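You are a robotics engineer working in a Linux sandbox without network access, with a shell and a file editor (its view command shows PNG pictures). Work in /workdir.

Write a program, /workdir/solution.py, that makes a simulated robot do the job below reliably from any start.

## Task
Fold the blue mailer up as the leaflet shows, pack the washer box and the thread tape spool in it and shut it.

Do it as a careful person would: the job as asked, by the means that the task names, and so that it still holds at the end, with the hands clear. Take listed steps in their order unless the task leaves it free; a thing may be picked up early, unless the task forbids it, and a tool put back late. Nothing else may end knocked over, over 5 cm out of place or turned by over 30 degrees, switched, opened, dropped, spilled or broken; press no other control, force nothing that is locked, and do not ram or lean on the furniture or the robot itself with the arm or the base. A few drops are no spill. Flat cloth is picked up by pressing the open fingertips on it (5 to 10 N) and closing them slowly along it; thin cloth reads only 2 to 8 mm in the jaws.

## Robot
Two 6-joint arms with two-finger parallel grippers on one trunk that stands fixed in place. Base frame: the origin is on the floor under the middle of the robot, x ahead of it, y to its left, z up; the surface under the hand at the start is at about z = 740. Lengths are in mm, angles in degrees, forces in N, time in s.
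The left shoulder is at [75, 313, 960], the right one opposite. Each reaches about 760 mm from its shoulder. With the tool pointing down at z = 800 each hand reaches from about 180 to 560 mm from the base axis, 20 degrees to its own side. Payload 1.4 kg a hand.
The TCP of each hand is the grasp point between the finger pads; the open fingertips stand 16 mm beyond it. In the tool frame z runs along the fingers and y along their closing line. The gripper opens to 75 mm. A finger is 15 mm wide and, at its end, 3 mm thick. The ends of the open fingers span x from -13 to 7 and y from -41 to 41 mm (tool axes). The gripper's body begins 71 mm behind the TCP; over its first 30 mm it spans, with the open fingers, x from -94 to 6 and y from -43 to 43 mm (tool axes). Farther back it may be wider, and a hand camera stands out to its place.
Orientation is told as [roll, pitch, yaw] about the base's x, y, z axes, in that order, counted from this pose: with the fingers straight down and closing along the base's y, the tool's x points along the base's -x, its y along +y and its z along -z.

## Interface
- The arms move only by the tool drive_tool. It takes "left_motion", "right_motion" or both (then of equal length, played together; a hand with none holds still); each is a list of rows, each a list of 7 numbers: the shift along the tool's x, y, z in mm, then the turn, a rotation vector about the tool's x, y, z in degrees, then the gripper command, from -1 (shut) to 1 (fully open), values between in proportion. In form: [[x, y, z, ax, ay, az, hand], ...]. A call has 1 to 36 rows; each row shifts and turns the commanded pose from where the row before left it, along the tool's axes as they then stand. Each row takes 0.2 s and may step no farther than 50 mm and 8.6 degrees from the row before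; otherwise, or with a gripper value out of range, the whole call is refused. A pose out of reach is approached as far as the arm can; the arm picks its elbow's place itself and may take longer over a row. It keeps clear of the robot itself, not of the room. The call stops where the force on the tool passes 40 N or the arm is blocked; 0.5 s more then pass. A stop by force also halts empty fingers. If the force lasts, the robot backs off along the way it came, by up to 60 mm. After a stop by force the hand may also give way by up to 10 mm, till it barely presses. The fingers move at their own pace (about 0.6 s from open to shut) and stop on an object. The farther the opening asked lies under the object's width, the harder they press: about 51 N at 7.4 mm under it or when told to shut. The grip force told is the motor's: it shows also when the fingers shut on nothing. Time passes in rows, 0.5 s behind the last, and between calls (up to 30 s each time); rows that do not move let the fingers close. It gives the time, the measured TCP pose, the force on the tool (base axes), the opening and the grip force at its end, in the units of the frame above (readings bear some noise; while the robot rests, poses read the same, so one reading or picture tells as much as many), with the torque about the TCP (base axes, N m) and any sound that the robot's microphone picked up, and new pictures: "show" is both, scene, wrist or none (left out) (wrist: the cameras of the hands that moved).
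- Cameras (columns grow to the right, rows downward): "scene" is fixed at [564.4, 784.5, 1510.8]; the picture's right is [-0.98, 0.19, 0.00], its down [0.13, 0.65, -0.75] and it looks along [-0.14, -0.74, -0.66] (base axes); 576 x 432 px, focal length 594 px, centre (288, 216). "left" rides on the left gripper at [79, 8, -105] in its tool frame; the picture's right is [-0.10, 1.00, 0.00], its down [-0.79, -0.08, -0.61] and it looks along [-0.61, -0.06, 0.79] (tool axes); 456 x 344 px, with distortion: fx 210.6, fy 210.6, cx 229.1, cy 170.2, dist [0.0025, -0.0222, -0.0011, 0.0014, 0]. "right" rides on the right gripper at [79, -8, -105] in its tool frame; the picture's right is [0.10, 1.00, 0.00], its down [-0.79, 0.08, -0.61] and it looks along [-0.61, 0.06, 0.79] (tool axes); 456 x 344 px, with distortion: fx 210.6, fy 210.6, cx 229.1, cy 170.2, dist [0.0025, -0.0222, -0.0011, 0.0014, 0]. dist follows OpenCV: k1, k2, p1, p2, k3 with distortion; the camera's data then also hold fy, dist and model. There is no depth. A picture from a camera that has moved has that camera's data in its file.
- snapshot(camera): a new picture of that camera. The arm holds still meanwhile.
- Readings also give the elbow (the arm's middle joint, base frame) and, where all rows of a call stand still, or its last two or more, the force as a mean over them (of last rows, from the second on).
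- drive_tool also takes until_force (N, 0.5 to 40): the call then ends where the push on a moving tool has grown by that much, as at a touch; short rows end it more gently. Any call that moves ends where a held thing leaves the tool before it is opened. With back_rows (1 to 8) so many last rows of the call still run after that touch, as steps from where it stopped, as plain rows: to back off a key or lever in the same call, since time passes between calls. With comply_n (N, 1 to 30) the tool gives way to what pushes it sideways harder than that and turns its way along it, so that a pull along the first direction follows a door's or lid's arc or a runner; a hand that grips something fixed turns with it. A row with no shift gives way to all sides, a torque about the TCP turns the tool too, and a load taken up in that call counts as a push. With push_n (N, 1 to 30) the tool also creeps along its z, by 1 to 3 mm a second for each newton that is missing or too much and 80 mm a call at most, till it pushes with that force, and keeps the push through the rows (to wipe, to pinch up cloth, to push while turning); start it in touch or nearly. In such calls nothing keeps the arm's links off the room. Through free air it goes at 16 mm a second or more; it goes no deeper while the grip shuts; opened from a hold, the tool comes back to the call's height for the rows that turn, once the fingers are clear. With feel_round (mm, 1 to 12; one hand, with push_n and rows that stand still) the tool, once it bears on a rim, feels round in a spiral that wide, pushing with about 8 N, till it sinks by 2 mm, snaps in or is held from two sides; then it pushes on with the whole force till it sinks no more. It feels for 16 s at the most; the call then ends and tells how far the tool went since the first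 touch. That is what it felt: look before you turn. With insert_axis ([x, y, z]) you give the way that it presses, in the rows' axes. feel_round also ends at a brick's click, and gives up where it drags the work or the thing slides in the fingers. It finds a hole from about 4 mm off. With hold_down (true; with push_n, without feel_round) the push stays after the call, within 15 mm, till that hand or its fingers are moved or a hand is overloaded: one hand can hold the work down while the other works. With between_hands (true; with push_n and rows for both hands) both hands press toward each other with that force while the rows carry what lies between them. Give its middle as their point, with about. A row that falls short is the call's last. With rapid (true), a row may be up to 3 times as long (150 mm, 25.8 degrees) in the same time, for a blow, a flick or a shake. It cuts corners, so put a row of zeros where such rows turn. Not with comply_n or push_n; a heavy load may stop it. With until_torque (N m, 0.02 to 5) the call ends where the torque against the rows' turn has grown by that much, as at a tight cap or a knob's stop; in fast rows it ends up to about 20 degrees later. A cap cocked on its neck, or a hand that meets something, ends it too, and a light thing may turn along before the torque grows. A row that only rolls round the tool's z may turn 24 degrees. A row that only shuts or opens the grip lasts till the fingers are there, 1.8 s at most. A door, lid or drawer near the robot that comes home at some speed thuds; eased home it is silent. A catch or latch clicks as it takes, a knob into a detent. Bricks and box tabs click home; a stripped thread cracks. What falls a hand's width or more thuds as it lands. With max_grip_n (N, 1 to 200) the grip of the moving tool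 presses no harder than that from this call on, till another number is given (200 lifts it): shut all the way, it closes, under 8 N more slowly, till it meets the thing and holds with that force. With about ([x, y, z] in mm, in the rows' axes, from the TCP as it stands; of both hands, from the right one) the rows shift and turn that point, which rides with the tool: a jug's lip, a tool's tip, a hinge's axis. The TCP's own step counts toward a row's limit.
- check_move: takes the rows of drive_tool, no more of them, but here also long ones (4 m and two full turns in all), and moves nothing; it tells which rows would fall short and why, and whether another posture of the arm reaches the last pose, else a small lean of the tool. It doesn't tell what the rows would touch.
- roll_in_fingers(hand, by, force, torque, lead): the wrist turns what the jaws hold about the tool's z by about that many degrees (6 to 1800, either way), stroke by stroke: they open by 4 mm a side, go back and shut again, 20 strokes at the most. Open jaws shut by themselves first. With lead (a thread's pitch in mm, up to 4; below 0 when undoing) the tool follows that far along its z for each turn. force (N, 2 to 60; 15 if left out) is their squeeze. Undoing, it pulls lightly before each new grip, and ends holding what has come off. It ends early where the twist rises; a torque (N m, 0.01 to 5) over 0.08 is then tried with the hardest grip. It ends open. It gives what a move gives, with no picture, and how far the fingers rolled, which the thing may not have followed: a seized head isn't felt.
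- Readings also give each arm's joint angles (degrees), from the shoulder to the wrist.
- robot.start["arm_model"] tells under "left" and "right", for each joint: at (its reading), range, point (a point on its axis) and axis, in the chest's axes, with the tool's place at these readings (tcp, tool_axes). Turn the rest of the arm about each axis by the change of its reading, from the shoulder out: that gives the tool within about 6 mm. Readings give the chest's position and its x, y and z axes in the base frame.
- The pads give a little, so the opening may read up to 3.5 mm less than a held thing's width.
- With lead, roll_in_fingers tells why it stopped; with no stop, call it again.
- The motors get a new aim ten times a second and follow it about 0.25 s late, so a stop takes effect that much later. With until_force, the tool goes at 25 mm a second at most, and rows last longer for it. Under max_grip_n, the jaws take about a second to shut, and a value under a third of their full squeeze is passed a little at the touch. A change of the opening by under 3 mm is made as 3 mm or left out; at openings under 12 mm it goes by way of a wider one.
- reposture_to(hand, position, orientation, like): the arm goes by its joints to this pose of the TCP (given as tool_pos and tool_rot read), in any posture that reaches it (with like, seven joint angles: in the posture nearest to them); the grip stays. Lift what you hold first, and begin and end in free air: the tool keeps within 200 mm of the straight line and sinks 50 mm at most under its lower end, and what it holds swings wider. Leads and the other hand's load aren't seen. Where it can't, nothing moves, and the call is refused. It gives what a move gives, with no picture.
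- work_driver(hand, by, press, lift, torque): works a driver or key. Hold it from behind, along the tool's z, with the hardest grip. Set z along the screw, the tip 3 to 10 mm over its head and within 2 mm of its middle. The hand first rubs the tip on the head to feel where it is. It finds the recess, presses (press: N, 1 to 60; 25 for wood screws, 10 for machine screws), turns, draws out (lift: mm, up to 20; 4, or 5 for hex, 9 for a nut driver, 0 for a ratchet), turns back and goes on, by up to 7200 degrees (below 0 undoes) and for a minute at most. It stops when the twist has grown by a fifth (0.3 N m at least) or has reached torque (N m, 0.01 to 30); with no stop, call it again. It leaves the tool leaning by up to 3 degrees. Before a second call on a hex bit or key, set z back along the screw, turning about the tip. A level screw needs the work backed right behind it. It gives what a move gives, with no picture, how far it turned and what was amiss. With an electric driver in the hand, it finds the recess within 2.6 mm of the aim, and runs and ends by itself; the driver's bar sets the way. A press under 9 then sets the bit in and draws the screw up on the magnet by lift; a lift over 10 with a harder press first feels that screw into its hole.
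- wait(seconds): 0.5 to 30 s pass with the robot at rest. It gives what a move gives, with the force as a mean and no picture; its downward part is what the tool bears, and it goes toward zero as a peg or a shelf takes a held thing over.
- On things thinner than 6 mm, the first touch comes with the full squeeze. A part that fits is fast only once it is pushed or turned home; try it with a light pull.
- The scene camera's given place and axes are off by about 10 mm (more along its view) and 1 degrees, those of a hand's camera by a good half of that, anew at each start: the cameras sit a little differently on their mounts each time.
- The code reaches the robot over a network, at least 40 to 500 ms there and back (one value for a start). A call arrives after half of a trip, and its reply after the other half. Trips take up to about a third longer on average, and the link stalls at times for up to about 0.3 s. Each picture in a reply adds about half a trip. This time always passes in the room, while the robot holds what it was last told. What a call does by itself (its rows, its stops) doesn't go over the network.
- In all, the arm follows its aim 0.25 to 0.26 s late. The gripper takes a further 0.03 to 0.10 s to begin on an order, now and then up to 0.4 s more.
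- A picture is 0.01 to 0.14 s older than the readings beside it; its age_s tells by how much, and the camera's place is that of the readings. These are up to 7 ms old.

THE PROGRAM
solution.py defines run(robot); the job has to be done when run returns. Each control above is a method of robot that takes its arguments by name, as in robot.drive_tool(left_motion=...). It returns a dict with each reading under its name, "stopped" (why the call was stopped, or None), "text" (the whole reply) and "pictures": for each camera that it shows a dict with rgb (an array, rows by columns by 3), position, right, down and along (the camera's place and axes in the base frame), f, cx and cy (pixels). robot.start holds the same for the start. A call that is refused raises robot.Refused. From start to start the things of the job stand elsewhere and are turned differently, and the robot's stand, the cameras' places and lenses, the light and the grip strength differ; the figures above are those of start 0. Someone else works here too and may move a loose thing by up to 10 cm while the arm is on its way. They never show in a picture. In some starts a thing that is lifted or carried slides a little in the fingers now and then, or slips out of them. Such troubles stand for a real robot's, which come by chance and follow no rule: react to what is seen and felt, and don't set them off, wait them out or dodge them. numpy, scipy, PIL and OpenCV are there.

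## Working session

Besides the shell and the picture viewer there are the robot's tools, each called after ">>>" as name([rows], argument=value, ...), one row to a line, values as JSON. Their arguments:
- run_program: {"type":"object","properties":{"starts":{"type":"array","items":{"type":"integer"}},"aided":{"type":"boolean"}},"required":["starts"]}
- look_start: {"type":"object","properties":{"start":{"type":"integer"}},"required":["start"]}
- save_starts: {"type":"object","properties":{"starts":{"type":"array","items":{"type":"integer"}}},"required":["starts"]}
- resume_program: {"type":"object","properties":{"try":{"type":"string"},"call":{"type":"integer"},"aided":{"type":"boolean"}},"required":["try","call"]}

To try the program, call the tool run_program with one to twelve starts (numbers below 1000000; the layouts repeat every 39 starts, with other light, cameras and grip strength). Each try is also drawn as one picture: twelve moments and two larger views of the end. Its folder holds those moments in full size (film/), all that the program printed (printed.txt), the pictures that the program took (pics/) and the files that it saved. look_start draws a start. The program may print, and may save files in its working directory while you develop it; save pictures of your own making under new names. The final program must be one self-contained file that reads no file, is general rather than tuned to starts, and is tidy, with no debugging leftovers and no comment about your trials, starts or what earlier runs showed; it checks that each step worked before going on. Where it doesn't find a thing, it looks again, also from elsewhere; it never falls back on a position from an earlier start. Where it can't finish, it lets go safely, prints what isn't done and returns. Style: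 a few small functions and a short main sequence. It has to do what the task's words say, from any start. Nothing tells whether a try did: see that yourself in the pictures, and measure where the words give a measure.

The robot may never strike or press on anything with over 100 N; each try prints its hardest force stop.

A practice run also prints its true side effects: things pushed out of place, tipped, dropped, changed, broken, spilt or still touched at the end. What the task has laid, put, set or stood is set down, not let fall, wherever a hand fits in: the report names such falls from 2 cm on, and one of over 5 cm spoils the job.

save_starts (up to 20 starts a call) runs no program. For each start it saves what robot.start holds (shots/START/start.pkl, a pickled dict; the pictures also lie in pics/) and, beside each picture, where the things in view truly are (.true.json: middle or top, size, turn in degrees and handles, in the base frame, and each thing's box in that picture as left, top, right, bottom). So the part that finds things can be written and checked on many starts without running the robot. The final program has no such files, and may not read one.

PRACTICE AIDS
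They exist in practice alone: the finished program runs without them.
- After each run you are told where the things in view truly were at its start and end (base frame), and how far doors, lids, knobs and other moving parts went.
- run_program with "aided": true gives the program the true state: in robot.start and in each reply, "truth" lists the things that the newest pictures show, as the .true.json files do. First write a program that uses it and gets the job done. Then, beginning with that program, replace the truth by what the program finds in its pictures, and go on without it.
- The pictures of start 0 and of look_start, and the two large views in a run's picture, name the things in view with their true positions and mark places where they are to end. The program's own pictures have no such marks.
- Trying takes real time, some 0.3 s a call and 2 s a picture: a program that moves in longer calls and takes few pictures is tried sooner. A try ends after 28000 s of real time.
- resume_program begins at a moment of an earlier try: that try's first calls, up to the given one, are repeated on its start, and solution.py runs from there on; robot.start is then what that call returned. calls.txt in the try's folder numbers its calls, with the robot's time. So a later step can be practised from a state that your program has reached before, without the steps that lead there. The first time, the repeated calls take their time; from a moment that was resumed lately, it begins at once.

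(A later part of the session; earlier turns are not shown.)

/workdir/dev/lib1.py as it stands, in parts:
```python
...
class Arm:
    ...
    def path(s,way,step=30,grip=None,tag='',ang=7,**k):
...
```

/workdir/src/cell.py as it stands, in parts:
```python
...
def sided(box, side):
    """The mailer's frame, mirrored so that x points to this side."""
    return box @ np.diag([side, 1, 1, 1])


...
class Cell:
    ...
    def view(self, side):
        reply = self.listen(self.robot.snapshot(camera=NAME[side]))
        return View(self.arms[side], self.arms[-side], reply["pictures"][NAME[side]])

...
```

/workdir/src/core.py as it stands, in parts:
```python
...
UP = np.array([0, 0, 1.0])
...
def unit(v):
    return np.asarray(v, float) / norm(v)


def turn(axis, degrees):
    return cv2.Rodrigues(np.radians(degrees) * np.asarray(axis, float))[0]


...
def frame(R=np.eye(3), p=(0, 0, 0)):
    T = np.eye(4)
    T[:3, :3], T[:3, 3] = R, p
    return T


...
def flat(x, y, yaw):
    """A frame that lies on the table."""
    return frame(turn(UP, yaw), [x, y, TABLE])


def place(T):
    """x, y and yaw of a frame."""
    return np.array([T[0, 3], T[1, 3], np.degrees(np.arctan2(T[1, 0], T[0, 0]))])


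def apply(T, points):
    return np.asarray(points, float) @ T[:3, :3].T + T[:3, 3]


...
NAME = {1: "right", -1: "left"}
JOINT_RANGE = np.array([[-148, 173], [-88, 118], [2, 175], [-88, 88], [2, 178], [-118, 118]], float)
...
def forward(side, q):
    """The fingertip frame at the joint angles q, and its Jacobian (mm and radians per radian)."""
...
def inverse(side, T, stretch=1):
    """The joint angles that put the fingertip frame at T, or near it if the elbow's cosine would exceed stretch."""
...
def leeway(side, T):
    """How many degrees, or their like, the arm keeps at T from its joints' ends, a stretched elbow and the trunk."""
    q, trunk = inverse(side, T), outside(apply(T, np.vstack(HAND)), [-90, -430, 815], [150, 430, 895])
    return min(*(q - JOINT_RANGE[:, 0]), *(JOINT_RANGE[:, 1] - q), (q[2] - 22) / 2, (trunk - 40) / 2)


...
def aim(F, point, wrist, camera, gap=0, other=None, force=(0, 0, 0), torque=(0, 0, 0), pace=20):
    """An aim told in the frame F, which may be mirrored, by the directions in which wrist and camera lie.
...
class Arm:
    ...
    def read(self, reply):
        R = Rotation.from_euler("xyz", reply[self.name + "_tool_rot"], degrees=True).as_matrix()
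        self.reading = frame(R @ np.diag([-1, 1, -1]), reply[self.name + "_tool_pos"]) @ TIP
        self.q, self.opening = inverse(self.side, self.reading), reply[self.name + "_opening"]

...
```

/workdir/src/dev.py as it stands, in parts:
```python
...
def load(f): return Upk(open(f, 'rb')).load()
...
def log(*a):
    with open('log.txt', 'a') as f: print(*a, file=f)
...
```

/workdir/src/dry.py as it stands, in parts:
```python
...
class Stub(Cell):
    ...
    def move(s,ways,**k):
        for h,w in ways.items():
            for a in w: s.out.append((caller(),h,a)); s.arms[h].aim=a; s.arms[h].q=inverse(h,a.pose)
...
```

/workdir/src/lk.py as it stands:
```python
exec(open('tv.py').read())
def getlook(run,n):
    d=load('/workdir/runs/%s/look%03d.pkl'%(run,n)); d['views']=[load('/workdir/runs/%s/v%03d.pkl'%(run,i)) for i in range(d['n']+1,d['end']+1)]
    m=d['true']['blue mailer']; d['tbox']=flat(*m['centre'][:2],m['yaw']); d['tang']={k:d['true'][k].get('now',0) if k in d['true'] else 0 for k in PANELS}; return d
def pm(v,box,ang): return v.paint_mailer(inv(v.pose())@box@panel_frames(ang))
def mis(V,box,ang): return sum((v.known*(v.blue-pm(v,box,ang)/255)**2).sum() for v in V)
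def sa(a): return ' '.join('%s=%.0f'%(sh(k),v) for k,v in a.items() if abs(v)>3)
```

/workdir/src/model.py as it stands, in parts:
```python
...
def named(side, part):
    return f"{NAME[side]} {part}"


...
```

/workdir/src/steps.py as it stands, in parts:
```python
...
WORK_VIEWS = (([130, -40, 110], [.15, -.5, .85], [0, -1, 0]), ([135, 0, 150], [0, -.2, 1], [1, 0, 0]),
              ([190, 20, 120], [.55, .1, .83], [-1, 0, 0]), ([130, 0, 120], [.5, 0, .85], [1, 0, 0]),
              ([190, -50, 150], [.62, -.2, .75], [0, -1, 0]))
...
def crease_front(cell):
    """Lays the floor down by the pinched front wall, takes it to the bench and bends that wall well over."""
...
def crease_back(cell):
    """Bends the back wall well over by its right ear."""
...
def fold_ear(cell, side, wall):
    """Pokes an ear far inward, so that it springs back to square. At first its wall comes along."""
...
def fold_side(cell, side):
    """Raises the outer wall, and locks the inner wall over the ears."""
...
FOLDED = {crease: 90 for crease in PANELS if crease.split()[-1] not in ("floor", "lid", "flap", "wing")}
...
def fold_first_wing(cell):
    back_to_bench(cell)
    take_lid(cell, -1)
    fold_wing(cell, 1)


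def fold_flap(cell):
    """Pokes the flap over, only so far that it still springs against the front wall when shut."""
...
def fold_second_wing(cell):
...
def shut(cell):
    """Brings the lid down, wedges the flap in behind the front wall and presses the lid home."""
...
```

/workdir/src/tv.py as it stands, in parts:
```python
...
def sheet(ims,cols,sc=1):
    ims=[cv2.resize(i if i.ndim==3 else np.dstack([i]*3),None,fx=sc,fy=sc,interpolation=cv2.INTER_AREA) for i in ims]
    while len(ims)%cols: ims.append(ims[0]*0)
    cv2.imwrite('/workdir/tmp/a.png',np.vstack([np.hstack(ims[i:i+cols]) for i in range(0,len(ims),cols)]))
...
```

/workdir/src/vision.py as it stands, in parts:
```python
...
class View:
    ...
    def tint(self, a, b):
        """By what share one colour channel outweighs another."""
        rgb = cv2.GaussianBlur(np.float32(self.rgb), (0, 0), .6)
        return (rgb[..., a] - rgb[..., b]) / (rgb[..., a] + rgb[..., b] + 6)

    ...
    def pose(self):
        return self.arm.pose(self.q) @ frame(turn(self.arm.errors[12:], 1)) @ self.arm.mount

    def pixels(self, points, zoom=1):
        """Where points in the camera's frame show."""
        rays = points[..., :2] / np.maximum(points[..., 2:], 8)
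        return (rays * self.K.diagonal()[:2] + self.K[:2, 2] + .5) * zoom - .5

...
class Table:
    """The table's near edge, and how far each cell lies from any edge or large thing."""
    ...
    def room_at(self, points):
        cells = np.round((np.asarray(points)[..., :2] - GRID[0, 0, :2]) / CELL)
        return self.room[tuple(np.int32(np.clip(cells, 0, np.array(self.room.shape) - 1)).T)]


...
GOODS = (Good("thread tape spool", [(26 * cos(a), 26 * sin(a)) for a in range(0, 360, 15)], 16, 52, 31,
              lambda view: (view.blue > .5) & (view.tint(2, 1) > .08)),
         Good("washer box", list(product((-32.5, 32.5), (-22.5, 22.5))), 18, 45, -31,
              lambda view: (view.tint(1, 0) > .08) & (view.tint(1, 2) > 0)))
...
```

View /workdir/shots/2/pics/000_scene.png

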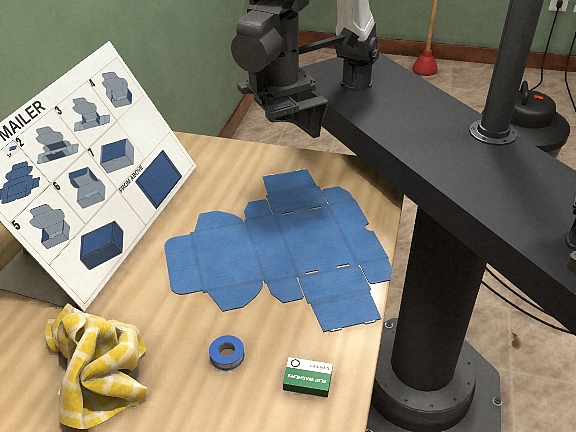

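```bash
cd /workdir; grep -A1 "leant" runs/06[24]_*/log.txt | grep -v "^--" | cut -c1-130; python3 - <<'E'
import json,glob,numpy as np
for s in range(39):
    T={}
    for f in glob.glob('shots/%d/pics/*.true.json'%s):
        for t in json.load(open(f))['things']: T[t['name']]=t
    t=T.get('leaflet')
    if t:
        c=np.array(t['centre']); print(s,c,t['size'],t['yaw'],'depth %.0f along %.0f'%((c[0]-c[1])*.7071,(c[0]+c[1])*.7071))
E
```

```text
runs/062_start13/log.txt:    TEXT 98 the right forearm leant on something, up to 7 N
runs/062_start13/log.txt-    TEXT 98 stops so far: 1, the hardest at 40 N
runs/064_start2/log.txt:    TEXT 67 the right forearm leant on something, up to 13 N
runs/064_start2/log.txt-    TEXT 67 stopped in row 19 (right hand): the arm was blocked; the commanded pose is now the measured on
runs/064_start2/log.txt:    TEXT 72 the right forearm leant on something, up to 12 N
runs/064_start2/log.txt-  #72 crease_back:1001 t161 r p[101.  68.  28.] e[-2.6 -3.4 -0.7] o2.1
runs/064_start2/log.txt:    TEXT 107 the right forearm leant on something, up to 5 N
runs/064_start2/log.txt-  #107 hold_upright:1101 t300 r p[ 63.  52. 113.] e[ 1.2  2.3 -0.1] o2.4
runs/064_start5/log.txt:    TEXT 74 the right forearm leant on something, up to 11 N
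runs/064_start5/log.txt-    TEXT 74 stopped in row 20 (right hand): the arm was blocked; the commanded pose is now the measured on
runs/064_start5/log.txt:    TEXT 114 the right forearm leant on something, up to 8 N
runs/064_start5/log.txt-  #114 hold_upright:1101 t316 r p[ 62.  52. 116.] e[0.4 2.3 2.8] o2.3
22 [ 554. -441.  873.] [420.0, 193.0, 265.0] -135.0 depth 704 along 80
```

```bash
cd /workdir/src; cat > t23.py <<'E'
exec(open('dry.py').read())
R=[]
for run in sorted(glob.glob('/workdir/runs/06[24]_*')):
    f=sorted(glob.glob(run+'/st_*_earRF.pkl'))
    if not f: continue
    d=load(f[0]); t=d['true'].get('leaflet'); c=d['cell']; c.table=Table([v for v,*_ in c.sights[0]],c.lays[0])
    s=''
    if t:
        n=turn(UP,t['yaw'])@[0,1,0]; foot=n@np.array(t['centre'])-96.5
        s='%s yaw %.0f foot %.0f'%(t['centre'],t['yaw'],foot)
        s+=' J4 beyond %.0f'%(n@apply(c.bench,[285,147,0])-foot)
    print(run[14:],'D %.0f'%c.table.edge,place(c.bench),s,'room',[int(c.table.room_at(apply(c.bench,p))) for p in ([150,60,0],[200,80,0],[230,100,0],[260,130,0])])
E
python3 t23.py
```

```text
062_start13 D 112 [400.   0. -90.] [612.0, -363.0, 873.0] yaw -151 foot 518 J4 beyond -3 room [158, 107, 70, 31]
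062_start29 D 260 [400.  -76.  -97.6]  room [210, 250, 240, 229]
062_start36 D 112 [400.   0. -90.] [706.0, -337.0, 873.0] yaw -125 foot 675 J4 beyond -64 room [214, 171, 136, 95]
062_start43 D 264 [400.  -84.  -98.4]  room [221, 204, 182, 174]
062_start57 D 224 [400.  -16.  -91.6]  room [218, 196, 187, 145]
062_start8 D 212 [400.   0. -90.]  room [224, 255, 218, 176]
064_start1 D 164 [400.   0. -90.] [726.0, -283.0, 873.0] yaw -128 foot 650 J4 beyond -43 room [195, 151, 115, 72]
064_start10 D 116 [400.   0. -90.] [679.0, -282.0, 873.0] yaw -128 foot 612 J4 beyond -6 room [159, 115, 79, 37]
064_start11 D 216 [400.   -8.  -90.8]  room [224, 224, 187, 145]
064_start12 D 112 [400.   0. -90.] [622.0, -420.0, 873.0] yaw -135 foot 640 J4 beyond -52 room [204, 156, 120, 78]
064_start2 D 116 [400.   0. -90.] [668.0, -298.0, 873.0] yaw -137 foot 577 J4 beyond 4 room [128, 79, 42, 4]
064_start3 D 116 [400.   0. -90.]  room [180, 154, 145, 103]
064_start5 D 116 [400.   0. -90.] [559.0, -406.0, 873.0] yaw -137 foot 582 J4 beyond -0 room [143, 95, 59, 16]
064_start6 D 116 [400.   0. -90.] [621.0, -348.0, 873.0] yaw -120 foot 615 J4 beyond 1 room [144, 104, 70, 30]
064_start7 D 164 [400.   0. -90.]  room [232, 181, 144, 103]
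064_start9 D 120 [400.   0. -90.] [696.0, -300.0, 873.0] yaw -135 foot 608 J4 beyond -19 room [179, 131, 95, 53]
```

```bash
cd /workdir/src; cat > t24.py <<'E'
exec(open('dry.py').read())
E4={named(s,w+' ear'):88 for s in NAME for w in ('front','back')}
def allaims(x,y,yaw):
    out=[]
    def S(a):
        c=Stub(y,a); c.bench=c.box=flat(x,y,yaw); out.append(c); return c
    c=S(dict(front=82,back=42)); c.box=c.bench@frame(turn(UP,-10)); crease_back(c)
    c=S({}); c.box=flat(400,136,-121); crease_front(c)
    for side in (1,-1):
      for wall in (1,-1): fold_ear(S(dict(front=86,back=74)),side,wall)
    for side in (-1,1): fold_side(S(dict(front=86,back=74,**E4)),side)
    c=S(dict(FOLDED)); fold_first_wing(c); fold_flap(c); fold_second_wing(c); c.angles['flap']=62; shut(c)
    c=S({}); c.move({s:[aim(sided(c.bench,s),*w,75) for w in WORK_VIEWS] for s in NAME})
    return [o for c in out for o in c.out]
tighten_wedge=lambda c:0
def j4(side,q):
    T=forward(side,q)[0]; J5=apply(T,[-44,0,-182.3]); R=turn([0,0,side],q[0])@turn([0,1,0],q[1]+q[2]-90+q[3]); return J5-74*R[:,0],J5
n=unit([1,-1,0])
for x,y,k in ((400,0,.1),(400,40,.1),(400,80,.1),(400,120,.1),(380,0,.1),(380,40,.1),(380,80,.1),(400,80,0),(380,60,0)):
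    A=allaims(x,y,-90+y*k); D={}; L={}
    for who,h,a in A:
        w=who.split(':')[0]; q=np.clip(inverse(h,a.pose),*JOINT_RANGE.T); L[w]=min(L.get(w,99),leeway(h,a.pose))
        if h==1: D[w]=max(D.get(w,0),*(p@n for p in j4(h,q)))
    print(x,y,k,' '.join('%s=%.0f'%kv for kv in sorted(D.items(),key=lambda kv:-kv[1])[:5]),'| lee',' '.join('%s=%.0f'%kv for kv in sorted(L.items(),key=lambda kv:kv[1])[:7]))
E
python3 t24.py
```

```text
400 0 0.1 hold_upright=592 crease_back=591 fold_ear=580 let_go=568 allaims=548 | lee crease_front=-0 crease_back=4 let_go=7 hold_upright=7 work=7 swing_lid=8 allaims=9
400 40 0.1 crease_back=568 hold_upright=568 fold_ear=560 let_go=547 allaims=531 | lee shut=-4 crease_front=-0 hold_upright=3 crease_back=3 let_go=3 work=3 allaims=4
400 80 0.1 hold_upright=545 crease_back=545 fold_ear=539 let_go=526 allaims=514 | lee shut=-4 hold_upright=-0 crease_back=-0 crease_front=-0 allaims=0 let_go=0 work=0
400 120 0.1 hold_upright=522 fold_ear=518 crease_back=512 let_go=507 raise_side=504 | lee crease_back=-13 raise_side=-8 shut=-5 work=-4 allaims=-4 hold_upright=-2 let_go=-1
380 0 0.1 hold_upright=578 crease_back=577 fold_ear=566 let_go=555 allaims=534 | lee crease_front=-0 allaims=0 swing_lid=1 crease_back=3 let_go=6 hold_upright=6 work=6
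380 40 0.1 crease_back=554 hold_upright=554 fold_ear=546 let_go=532 allaims=517 | lee allaims=-5 crease_front=-0 swing_lid=0 hold_upright=1 let_go=1 work=1 crease_back=2
380 80 0.1 hold_upright=530 crease_back=530 fold_ear=525 let_go=511 allaims=499 | lee allaims=-9 raise_side=-8 shut=-4 hold_upright=-3 let_go=-2 work=-2 swing_lid=-0
400 80 0 crease_back=525 fold_ear=518 hold_upright=516 let_go=499 allaims=484 | lee hold_upright=-19 let_go=-16 work=-16 crease_back=-8 press_side=-4 fold_ear=-4 shut=-4
380 60 0 crease_back=527 fold_ear=518 hold_upright=516 let_go=499 allaims=485 | lee hold_upright=-15 let_go=-13 work=-13 crease_back=-6 press_side=-3 fold_ear=-3 crease_front=-0
```

```bash
cd /workdir/src; cat > t25.py <<'E'
exec(open('t24.py').read().split('for x,y,k')[0])
for x,y,k in ((400,60,.1),):
    for who,h,a in allaims(x,y,-90+y*k):
        l=leeway(h,a.pose); q=inverse(h,a.pose); d=max(p@n for p in j4(h,np.clip(q,*JOINT_RANGE.T)))
        if l<6 or (h==1 and d>535): print(who,NAME[h][0],apply(inv(flat(x,y,-90+y*k)),a.pose[:3,3]).round(),q.round(),'lee %.0f'%l,'depth %.0f z %.0f'%(d,j4(h,q)[0][2]-740) if h==1 else '')
E
python3 t25.py
```

```text
crease_back:248 r [160.  51.  39.] [  9.  72.  51.  83.  54. 103.] lee 5 depth 557 z 219
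crease_back:251 r [114.  45.  33.] [ 16.  56.  79.  50.  56. 113.] lee 5 depth 477 z 236
crease_back:251 r [112.  36.  34.] [ 18.  43. 103.  22.  62. 115.] lee 3 depth 436 z 243
crease_back:251 r [110.  26.  33.] [ 21.  36. 123.  -5.  69. 116.] lee 2 depth 399 z 230
crease_back:251 r [109.  17.  29.] [ 24.  36. 137. -35.  78. 114.] lee 4 depth 365 z 198
crease_back:253 r [110.  24.  33.] [ 22.  35. 126. -12.  71. 116.] lee 2 depth 391 z 224
crease_back:253 r [112.  38.  34.] [ 17.  46.  97.  30.  60. 115.] lee 3 depth 447 z 243
crease_back:253 r [112.  38.  34.] [ 17.  46.  97.  30.  60. 115.] lee 3 depth 447 z 243
crease_front:219 l [-134.    4.  108.] [   7.    6.  132.   27.   57. -116.] lee 2 
crease_front:219 l [-142.   -7.   90.] [   6.    6.  137.   23.   57. -117.] lee 1 
crease_front:219 l [-149.  -16.   68.] [   5.    8.  141.   17.   56. -118.] lee -0 
crease_front:219 l [-152.  -20.   32.] [   5.   15.  142.   11.   58. -118.] lee -0 
crease_front:219 l [-145.  -11.   35.] [  11.   26.  118.   40.   66. -112.] lee 6 
fold_ear:298 r [167.  86.  79.] [ 6. 57. 70. 56. 49. 90.] lee 24 depth 550 z 262
hold_upright:348 r [157.  59. 145.] [ 3. 54. 82. 53. 20. 82.] lee 18 depth 553 z 239
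hold_upright:348 r [142.  78. 138.] [ 5. 61. 71. 60. 20. 88.] lee 18 depth 557 z 231
hold_upright:348 r [ 62.  73. 112.] [ 15.  57.  85.  22.  20. 117.] lee 1 depth 482 z 204
hold_upright:348 r [ 62.  66. 113.] [ 15.  55.  90.  15.  21. 117.] lee 1 depth 476 z 204
hold_upright:348 r [ 62.  50. 113.] [ 16.  51.  99.   2.  23. 117.] lee 1 depth 464 z 200
hold_upright:348 r [ 62.  50. 113.] [ 16.  51.  99.   2.  23. 117.] lee 1 depth 464 z 200
work:102 r [ 62.  50. 113.] [ 16.  51.  99.   2.  23. 117.] lee 1 depth 464 z 200
work:102 r [ 62.  50. 113.] [ 16.  51.  99.   2.  23. 117.] lee 1 depth 464 z 200
work:102 r [ 62.  50. 113.] [ 16.  51.  99.   2.  23. 117.] lee 1 depth 464 z 200
work:102 r [ 62.  50. 113.] [ 16.  51.  99.   2.  23. 117.] lee 1 depth 464 z 200
work:102 r [ 62.  50. 113.] [ 16.  51.  99.   2.  23. 117.] lee 1 depth 464 z 200
work:102 r [ 62.  50. 113.] [ 16.  51.  99.   2.  23. 117.] lee 1 depth 464 z 200
work:102 r [ 62.  50. 113.] [ 16.  51.  99.   2.  23. 117.] lee 1 depth 464 z 200
work:102 r [ 62.  50. 113.] [ 16.  51.  99.   2.  23. 117.] lee 1 depth 464 z 200
work:102 r [ 62.  50. 113.] [ 16.  51.  99.   2.  23. 117.] lee 1 depth 464 z 200
let_go:236 r [ 62.  50. 113.] [ 16.  51.  99.   2.  23. 117.] lee 1 depth 464 z 200
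let_go:236 r [ 62.  50. 113.] [ 16.  51.  99.   2.  23. 117.] lee 1 depth 464 z 200
let_go:236 r [151.  49. 146.] [ 4. 51. 89. 44. 20. 84.] lee 18 depth 536 z 241
let_go:236 r [151.  49. 186.] [ 4. 46. 87. 51. 20. 84.] lee 18 depth 536 z 281
shut:685 r [  0.  47. 201.] [ 40.  63.  14.  89.  70. -53.] lee -4 depth 296 z 451
shut:685 r [  0.  47. 181.] [ 40.  65.  14.  87.  70. -53.] lee -4 depth 296 z 435
shut:685 r [ -0.  34. 165.] [ 42.  59.  29.  79.  73. -52.] lee 3 depth 281 z 423
allaims:13 l [-130.  -40.  110.] [ 21.  -6. 141.  13.  95.  28.] lee 2 
```

```bash
cd /workdir/src; cat > t26.py <<'E'
import glob,re,numpy as np,collections,sys
D=collections.defaultdict(list)
for f in sorted(glob.glob('/workdir/runs/%s_*/log.txt'%sys.argv[1])):
    if '064_start12' in f: continue
    for l in open(f):
        m=re.match(r'\s+#\d+ (\w+):(\d+)',l)
        if m:
            for e in re.findall(r' e\[([^\]]*)\]',l): D[m[1]].append(np.linalg.norm([float(x) for x in e.split()]))
print(' '.join('%s=%.0f/%.0f'%(k,np.median(v),max(v)) for k,v in sorted(D.items(),key=lambda kv:-max(kv[1]))))
E
python3 t26.py '06[24]'
```

```text
seek=2/53 fold_ear=2/40 press_side=5/33 put=5/20 work=4/20 fold_side=6/19 pick=6/17 reach_round=4/16 swing_lid=7/15 crease_back=4/13 get_clear=3/12 shut=5/10 tighten_wedge=6/10 raise_side=3/9 take_front_wall=5/9 seat_tabs=4/8 crease_front=4/7 draw_near=5/6 measure_arms=2/6 stroke=3/6 swing_floor=3/6 fold_wing=2/6 pack=2/6 let_go=2/5 survey=2/5 take_lid=3/5 hold_upright=2/4 fold_flap=3/4 take_flap=3/4
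```

```bash
cd /workdir/src; python3 - <<'E'
import glob,re,numpy as np
for f in sorted(glob.glob('/workdir/runs/06[24]_*/log.txt')):
    if '064_start12' in f: continue
    L=open(f).read().split('\n')
    for i,l in enumerate(L):
        m=re.match(r'\s+#\d+ (\w+):(\d+)',l)
        if m and any(np.linalg.norm([float(x) for x in e.split()])>14 for e in re.findall(r' e\[([^\]]*)\]',l)):
            print(f[14:-8],re.sub(' +',' ',l)[:130],'<<',re.sub(' +',' ',L[i-1])[:100] if 'TEXT' in L[i-1] else '')
E
```

```text
062_start13  #128 work:738 t358 l p[-91. 5. 5.] e[-10.6 -11.2 -11.7] o15.9 | r p[ 63. 54. 108.] e[-5. -9.3 -5.1] o2.4 <<  TEXT 128 stops so far: 1, the hardest at 40 N
062_start13  #149 work:738 t412 r p[94. 1. 5.] e[ 10.2 -5.3 -11.5] o15.6 | l p[-42. -54. 34.] e[-3. -6.5 -1. ] o2.7 <<  TEXT 149 stops so far: 1, the hardest at 40 N
062_start13  #162 fold_side:1140 t451 r p[ 86. -13. 19.] e[ 6.7 -13.3 -11.2] o21.3 <<  TEXT 162 stops so far: 1, the hardest at 40 N
062_start13  #168 work:738 t462 r p[96. -3. 5.] e[ 8.8 -9.1 -11.3] o15.9 | l p[-39. -55. 40.] e[ 0.1 -1. 4.9] o2.7 <<  TEXT 168 stops so far: 1, the hardest at 40 N
062_start29  #153 work:738 t413 l p[-92. 3. 2.] e[ -7.9 -10.4 -12.5] o15.9 | r p[ 63. 54. 113.] e[-1.3 -9.2 -0.5] o2.3 <<  TEXT 153 stops so far: 2, the hardest at 40 N
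062_start29  #175 work:738 t470 r p[95. 1. 6.] e[ 13.3 -9.2 -10.9] o15.6 | l p[-44. -57. 36.] e[-1.8 -6.2 0.9] o2.5 <<  TEXT 175 stops so far: 2, the hardest at 40 N
062_start36  #37 put:1249 t62 l p[-299. 308. 87.] e[ -0.5 -2.8 -19.9] o51.9 << 
062_start36  #125 work:738 t358 l p[-90. 5. 5.] e[ -7.5 -9.5 -11.1] o15.5 | r p[ 62. 56. 112.] e[-4.5 -7. -1.3] o2.3 << 
062_start36  #146 work:738 t414 r p[94. -2. 5.] e[ 10. -11.8 -12.1] o15.3 | l p[-43. -52. 35.] e[-1.7 -8.4 -0.4] o2.5 << 
062_start36  #233 swing_lid:1411 t603 r p[ 1. -30. 77.] e[ 3.5 -8.9 -10.9] o26.0 << 
062_start43  #113 fold_ear:1045 t340 l p[-80. 69. 30.] e[-18.2 32.5 14.2] o0.0 << 
062_start43  #141 work:738 t426 l p[-93. 4. 5.] e[ -9.7 -10.9 -12.2] o16.1 | r p[ 62. 54. 112.] e[-2.8 -8.1 -1.4] o2.5 << 
062_start43  #143 press_side:1119 t434 l p[-103. -16. 39.] e[-20.1 -13.7 -22. ] o0.0 << 
062_start43  #163 work:738 t485 r p[95. -4. 7.] e[ 7.4 -9.2 -9.3] o16.1 | l p[-43. -56. 35.] e[-0.8 -4.8 -0.1] o2.5 <<  TEXT 163 heard: click, click
062_start57  #108 work:738 t344 l p[-91. 2. 5.] e[ -7.6 -11. -11.2] o15.5 | r p[ 62. 56. 113.] e[-3.1 -5.4 -0.3] o2.2 << 
062_start57  #129 work:738 t406 r p[95. 2. 8.] e[ 9.8 -4.4 -10.3] o15.8 | l p[-43. -54. 37.] e[ -1.9 -10.4 1.2] o2.5 <<  TEXT 129 heard: click, click
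062_start57  #155 pick:1232 t470 l p[-339. 297. 16.] e[ 2.5 -5.7 -16.3] o43.7 << 
062_start57  #182 work:738 t534 r p[ 29. 10. 153.] e[ 5. -9.4 -10.3] o0.0 | l p[-60. 53. 88.] e[ 5. -4.4 0.7] o2.2 << 
062_start8  #137 work:738 t428 l p[-87. 5. 5.] e[ -8.1 -9.4 -10.6] o15.1 | r p[ 63. 54. 114.] e[-6.6 -7.3 0.2] o2.5 <<  TEXT 137 heard: click, click
062_start8  #139 press_side:1119 t437 l p[-90. -11. 52.] e[-7.4 -9.5 -8.6] o0.0 << 
062_start8  #159 work:738 t491 r p[89. 5. 4.] e[ 7. -7.2 -10.9] o15.5 | l p[-45. -58. 36.] e[ 0.3 -1.5 0.4] o2.5 << 
062_start8  #172 fold_side:1140 t533 r p[ 86. -10. 20.] e[ 6.6 -10. -10.4] o21.4 << 
062_start8  #178 work:738 t546 r p[92. 2. 4.] e[ 6.5 -8. -11.4] o16.0 | l p[-43. -57. 36.] e[-1.3 -3.4 0.7] o2.5 << 
062_start8  #191 fold_side:1140 t589 r p[ 87. -13. 20.] e[ 7.2 -12.8 -10.9] o21.6 << 
062_start8  #197 work:738 t603 r p[92. 1. 4.] e[ 6.9 -10.5 -11.9] o15.1 | l p[-42. -58. 37.] e[-0.6 -4.2 1.4] o2.5 << 
062_start8  #210 fold_side:1140 t645 r p[ 85. -13. 20.] e[ 5.3 -12.5 -10.6] o21.4 << 
062_start8  #216 work:738 t658 r p[92. 1. 4.] e[ 6.3 -9. -11.1] o14.9 | l p[-43. -57. 38.] e[-1.2 -3. 2.2] o2.5 << 
064_start1  #117 work:743 t325 l p[-89. 4. 5.] e[ -7. -11.7 -12. ] o15.1 | r p[ 63. 56. 111.] e[-3.1 -7.7 -2.8] o2.1 <<  TEXT 117 heard: click, click
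064_start1  #119 press_side:1125 t334 l p[-66. -18. 53.] e[ -3.6 -12.3 -8.3] o0.0 << 
064_start1  #139 work:743 t381 r p[94. 1. 5.] e[ 10.7 -7. -11.6] o15.8 | l p[-40. -52. 36.] e[ -1.1 -13.4 0.1] o2.5 << 
064_start1  #141 press_side:1125 t390 r p[ 68. -16. 51.] e[ 6.4 -11.7 -10.3] o0.0 << 
064_start10  #109 work:743 t354 l p[-92. 5. 5.] e[ -9.6 -9.2 -11.7] o15.7 | r p[ 63. 53. 112.] e[-3.2 -8.5 -1.7] o2.3 << 
064_start10  #111 press_side:1125 t364 l p[-67. -17. 51.] e[ -4.5 -10.9 -10.4] o0.0 <<  TEXT 111 heard: click, click
064_start10  #131 work:743 t422 r p[95. -1. 7.] e[ 11.2 -6.7 -11.6] o15.3 | l p[-40. -55. 33.] e[ -3.7 -11.3 -2.8] o2.5 << 
064_start10  #133 press_side:1125 t431 r p[ 69. -15. 53.] e[ 7.2 -10.7 -8.1] o0.0 << 
064_start11  #23 reach_round:1227 t33 l p[-335. -43. 17.] e[-8.5 -6.8 11.9] o73.9 << 
064_start11  #27 reach_round:1227 t37 l p[-333. -40. 17.] e[-7.6 -4.3 12.2] o73.9 << 
064_start11  #118 work:743 t323 l p[-88. 3. 6.] e[ -5.9 -10.1 -10.8] o15.5 | r p[ 63. 54. 111.] e[-3.2 -7.3 -2.4] o2.3 <<  TEXT 118 heard: click, click
064_start11  #139 work:743 t379 r p[94. 3. 9.] e[ 9. -5. -11.] o15.8 | l p[-45. -57. 37.] e[-1.2 1.2 1.5] o2.6 <<  TEXT 139 heard: click, click
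064_start11  #182 work:743 t473 r p[109. 26. 122.] e[ -9.7 -16.1 -3.6] o43.6 | l p[-63. 50. 92.] e[13. -9.7 4.3] o2.3 << 
064_start11  #191 work:743 t497 r p[102. 20. 101.] e[ -5.5 -12.6 -5.7] o0.0 | l p[-59. 48. 86.] e[-1. 1.8 -1.7] o2.3 << 
064_start11  #192 work:743 t498 r p[ 83. 28. 106.] e[-10.2 -15. -0.9] o46.2 | l p[-60. 48. 86.] e[ 0.3 1.2 -1.2] o2.3 << 
064_start2  #115 work:743 t314 l p[-92. 3. 5.] e[-10.2 -11.6 -12.4] o15.7 | r p[ 63. 53. 113.] e[-3.3 -8. -0.5] o2.4 << 
064_start2  #117 press_side:1125 t323 l p[-68. -17. 52.] e[ -5.7 -12.5 -9.4] o0.0 <<  TEXT 117 heard: click, click
064_start2  #137 work:743 t369 r p[96. 1. 6.] e[ 12.5 -7.9 -11.2] o15.4 | l p[-42. -53. 32.] e[ -4.8 -12.9 -3. ] o2.4 << 
064_start2  #139 press_side:1125 t378 r p[ 67. -17. 52.] e[ 5.1 -12.3 -9.5] o0.0 << 
064_start3  #132 work:743 t364 l p[-94. 4. 5.] e[ -9.9 -10. -11.1] o15.5 | r p[ 62. 51. 110.] e[-2.8 -9.5 -3.3] o2.4 << 
064_start3  #134 press_side:1125 t373 l p[-68. -16. 52.] e[-5.2 -9.7 -8.8] o0.0 <<  TEXT 134 heard: click, click
064_start3  #154 work:743 t421 r p[95. 1. 7.] e[ 11.6 -5.9 -11. ] o16.0 | l p[-43. -55. 35.] e[-2.6 -8.2 -0.7] o2.7 << 
064_start5  #121 work:743 t328 l p[-92. 4. 5.] e[ -9.9 -10.6 -11.9] o15.6 | r p[ 63. 55. 116.] e[-3.8 -6.6 2.4] o2.5 << 
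064_start5  #123 press_side:1125 t337 l p[-68. -15. 51.] e[ -5.2 -10.1 -10.1] o0.0 <<  TEXT 123 heard: click, click
064_start5  #142 work:743 t383 r p[95. 0. 6.] e[ 11.8 -6. -11. ] o15.8 | l p[-41. -53. 35.] e[ -2.2 -12.3 -0.8] o2.7 <<  TEXT 142 heard: click, click
064_start5  #144 press_side:1125 t392 r p[ 67. -15. 52.] e[ 5.5 -10.1 -9.2] o0.0 << 
064_start6  #128 work:743 t408 l p[-91. 7. 5.] e[ -8.2 -8.8 -11.2] o15.6 | r p[ 63. 54. 113.] e[-3.2 -8.9 -0.4] o2.4 <<  TEXT 128 heard: click, click
064_start6  #149 work:743 t472 r p[95. -0. 5.] e[ 9.1 -5.6 -11.2] o15.6 | l p[-45. -53. 35.] e[ -3.3 -15.8 -0.7] o2.4 << 
064_start6  #151 press_side:1125 t482 r p[ 68. -15. 51.] e[ 6. -9.9 -10.1] o0.0 << 
064_start6  #168 work:743 t532 r p[96. -6. 5.] e[ 8.3 -11.6 -11.4] o15.3 | l p[-42. -54. 39.] e[-0.4 -6.3 3.3] o2.4 <<  TEXT 168 heard: click, click
064_start6  #170 press_side:1125 t542 r p[ 68. -19. 52.] e[ 6.1 -14.1 -9.2] o0.0 << 
064_start7  #113 work:743 t345 l p[-91. 4. 4.] e[ -9.8 -11.4 -12. ] o15.6 | r p[ 63. 55. 113.] e[-4.8 -7.1 -0.7] o2.4 <<  TEXT 113 heard: click, click
064_start7  #115 press_side:1125 t354 l p[-68. -17. 50.] e[ -5.6 -12.6 -10.8] o0.0 << 
064_start7  #134 work:743 t405 r p[96. 4. 6.] e[ 10.6 -3.5 -11.2] o15.6 | l p[-41. -55. 34.] e[ -2.2 -12.1 -1.1] o2.4 <<  TEXT 134 heard: click, click
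064_start7  #136 press_side:1125 t414 r p[ 70. -13. 52.] e[ 7.9 -8.5 -9.2] o0.0 << 
064_start9  #47 seek:1194 t69 r p[104. 201. 350.] e[-47.1 22.9 10.1] o75.1 | l p[-367. -282. 351.] e[-32.5 15.7 11. ] o75.1 << 
064_start9  #50 seek:1194 t71 r p[-27. 60. 321.] e[-14.3 0.5 -19.5] o75.1 | l p[-236. -109. 349.] e[-22.6 26.8 8.5] o75.1 << 
064_start9  #53 seek:1194 t75 r p[ 14. 196. 310.] e[-10.4 2.8 -20.2] o75.1 | l p[-362. -160. 325.] e[-14.4 10. -5.4] o75.1 << 
064_start9  #144 work:743 t365 l p[-90. 3. 5.] e[ -7.7 -13.4 -11.6] o15.5 | r p[ 63. 54. 110.] e[ -3.1 -10. -3.8] o2.2 << 
064_start9  #146 press_side:1125 t374 l p[-67. -16. 52.] e[ -4.4 -10.5 -9. ] o0.0 <<  TEXT 146 heard: click, click
064_start9  #167 work:743 t426 r p[96. 1. 7.] e[ 10.6 -3.8 -10.2] o15.5 | l p[-40. -56. 37.] e[-2.9 -8.3 1.7] o2.5 << 
064_start9  #169 press_side:1125 t435 r p[ 70. -14. 53.] e[ 8.7 -10. -7.7] o0.0 << 
```

```bash
cd /workdir/src; grep -h -A1 "left the tool" ../runs/0[456]*/log.txt | grep -o "#[0-9]* [a-z_]*" | awk '{print $2}' | sort | uniq -c; grep -h TROUBLE ../runs/0[456]*/log.txt | sort | uniq -c | sort -rn | cut -c1-120; ls ../runs/064_start2 | grep -v pkl | grep -v npy; cat ../runs/064_start2/printed.txt | head
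```

```text
      1 fold_side
      1 put
      8 seat_tabs
      1 shut
      1 tests
      9 tighten_wedge
     17 TROUBLE fold_side the tabs haven't clicked home
      4 TROUBLE shut the flap slips from the fingers
      4 TROUBLE fold_ear an ear doesn't stay in
      4 TROUBLE clear_way the hand can't get round the thread tape spool
      2 TROUBLE fold_ear stopped in row 33 (left hand): the force on the tool passed its limit at 40 N (the readings are
      2 TROUBLE clear_way the thread tape spool wasn't caught
      1 TROUBLE swing_floor the front wall wasn't caught
      1 TROUBLE slide_to_edge stopped in row 4 (left hand): the arm was blocked (arm near the other arm); the commanded 
      1 TROUBLE slide_to_edge stopped in row 28 (left hand): the force on the tool passed its limit at 40 N (the reading
      1 TROUBLE slide_to_edge stopped in row 1 (left hand): the arm was blocked (hand on the other arm); the commanded p
      1 TROUBLE fold_side the side has sprung open
      1 TROUBLE fold_first_wing a wing doesn't stay in
      1 TROUBLE fold_ear the front wall wasn't caught
      1 TROUBLE fold_ear stopped in row 34 (left hand): the force on the tool passed its limit at 40 N (the readings are
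      1 TROUBLE fold_ear stopped in row 24 (left hand): the force on the tool passed its limit at 40 N (the readings are
      1 TROUBLE fold_ear stopped in row 20 (left hand): the force on the tool passed its limit at 40 N (the readings are
      1 TROUBLE crease_back stopped in row 20 (right hand): the arm was blocked; the commanded pose is now the measured 
      1 TROUBLE crease_back stopped in row 19 (right hand): the arm was blocked; the commanded pose is now the measured 
      1 TROUBLE clear_way the thread tape spool has slipped out
      1 TROUBLE clear_way stopped in row 7 (left hand): the force on the tool passed its limit at 40 N (the readings are
calls.txt
film
film.png
log.txt
pics
printed.txt
solution.py
TROUBLE crease_back stopped in row 19 (right hand): the arm was blocked; the commanded pose is now the measured one
```

```bash
cd /workdir/src; cat > t27.py <<'E'
exec(open('lk.py').read())
ims=[]
for run in ('064_start2','064_start5','064_start9'):
    n0=int(glob.glob('/workdir/runs/%s/st_*_wingR.pkl'%run)[0].split('st_')[-1][:3])
    d=getlook(run,n0+2)
    for v in d['views']: ims.append(v.rgb[...,::-1].copy())
    v=load('/workdir/runs/%s/v%03d.pkl'%(run,n0-1)) if os.path.exists('/workdir/runs/%s/v%03d.pkl'%(run,n0-1)) else None
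    ims.append(v.rgb[...,::-1].copy() if v else ims[-1]*0)
sheet(ims,3,.95)
E
python3 t27.py
```

```text
(no output)
```

View /workdir/tmp/a.png

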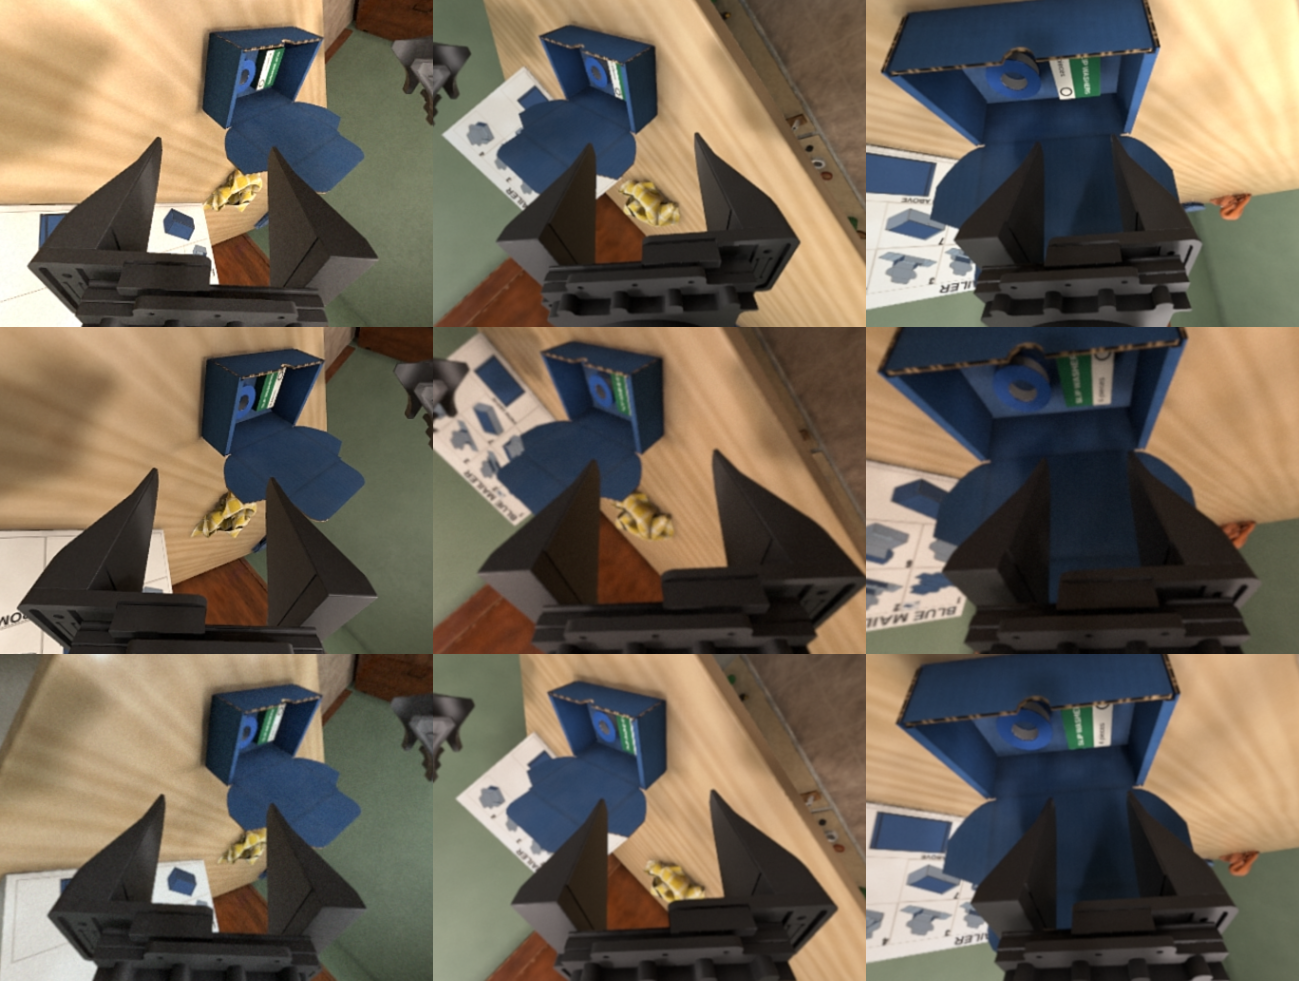

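```bash
cd /workdir/src; cat > t28.py <<'E'
exec(open('lk.py').read())
def inbox(view,box,good):
    floor=np.dstack([*np.mgrid[-76:77:2,-50:51:2],np.full((77,51),good.height+3)])
    px=np.float32(view.pixels(apply(inv(view.pose())@box,floor)))
    return floor,lambda im:cv2.remap(np.float32(im),px,None,cv2.INTER_LINEAR)
ims=[]
for run in sorted(glob.glob('/workdir/runs/06[24]_*')):
    run=run.split('/')[-1]; out=[]
    for st in ('packS','packW','wingR'):
        f=glob.glob('/workdir/runs/%s/st_*_%s.pkl'%(run,st))
        if not f: continue
        n0=int(f[0].split('st_')[-1][:3]); d=getlook(run,n0+2); o=[]
        for v in d['views']:
            fl,m=inbox(v,d['box2'],GOODS[0]); t=v.tint(2,1); u=v.tint(1,0); blue=(v.blue>.9)&(v.known>0)
            own=blue&(pm(v,d['box2'],d['angles2'])>0)
            h=t-u*.0
            a=m(h-np.median(h[own])); b=m(v.tint(1,2))
            o.append('%d/%d/%d'%((a>.06).sum()*4,(a>.1).sum()*4,(m(GOODS[1].shows(v))>.5).sum()*4))
            if st!='packS' or len(ims)%6<2: ims.append(np.uint8(np.clip(128+a*800,0,255)))
        out.append(' '.join(o))
    print(run,' | '.join(out))
sheet(ims,24,1)
E
python3 t28.py
```

```text
062_start13 1112/504/0 1108/188/0 | 2280/556/0 2752/580/0 | 1544/336/2168 2816/828/776
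062_start29 1284/976/0 1760/392/0 | 2496/856/0 3628/856/0 | 1788/268/2600 3600/948/184
062_start36 1112/156/0 612/0/0 | 2428/484/0 2968/1016/0 | 1768/160/2332 2896/1232/1712
062_start43 1144/1020/0 764/32/0 | 2196/1072/0 2864/428/0 | 1560/368/2808 3084/652/384
062_start57 960/796/0 432/0/0 | 2020/812/0 2172/96/0 | 1732/164/2424 2236/156/2252
062_start8 
064_start1 1028/64/0 1076/80/0 | 2252/228/0 2892/696/0 | 1464/92/2140 2964/920/556
064_start10 860/40/0 756/0/0 | 1876/192/0 2384/820/0 | 1160/200/2276 2544/1076/1768
064_start11 1100/752/0 576/4/0 | 2464/720/0 2608/424/0 | 1632/232/2376 2796/616/1640
064_start12 836/36/0 748/0/0 | 1588/0/0 2592/372/0 | 1016/8/2492 2544/380/1856
064_start2 1244/384/0 948/0/0 | 2296/696/0 2968/764/0 | 1360/356/2532 2968/796/524
064_start3 1092/268/0 448/0/0 | 1684/432/0 2120/56/0 | 944/0/2460 2176/200/1656
064_start5 1412/1228/0 1008/0/0 | 2480/1564/0 2856/860/0 | 2048/924/2208 3084/1080/1816
064_start6 1556/900/0 1588/0/0 | 2912/1064/0 3588/688/0 | 1808/196/2252 3720/884/700
064_start7 1408/208/0 1124/12/0 | 2744/656/0 3220/896/0 | 1952/500/2280 3156/1152/836
064_start9 1152/632/0 236/0/0 | 2080/712/0 2008/592/0 | 1388/20/2260 2280/720/1832
```

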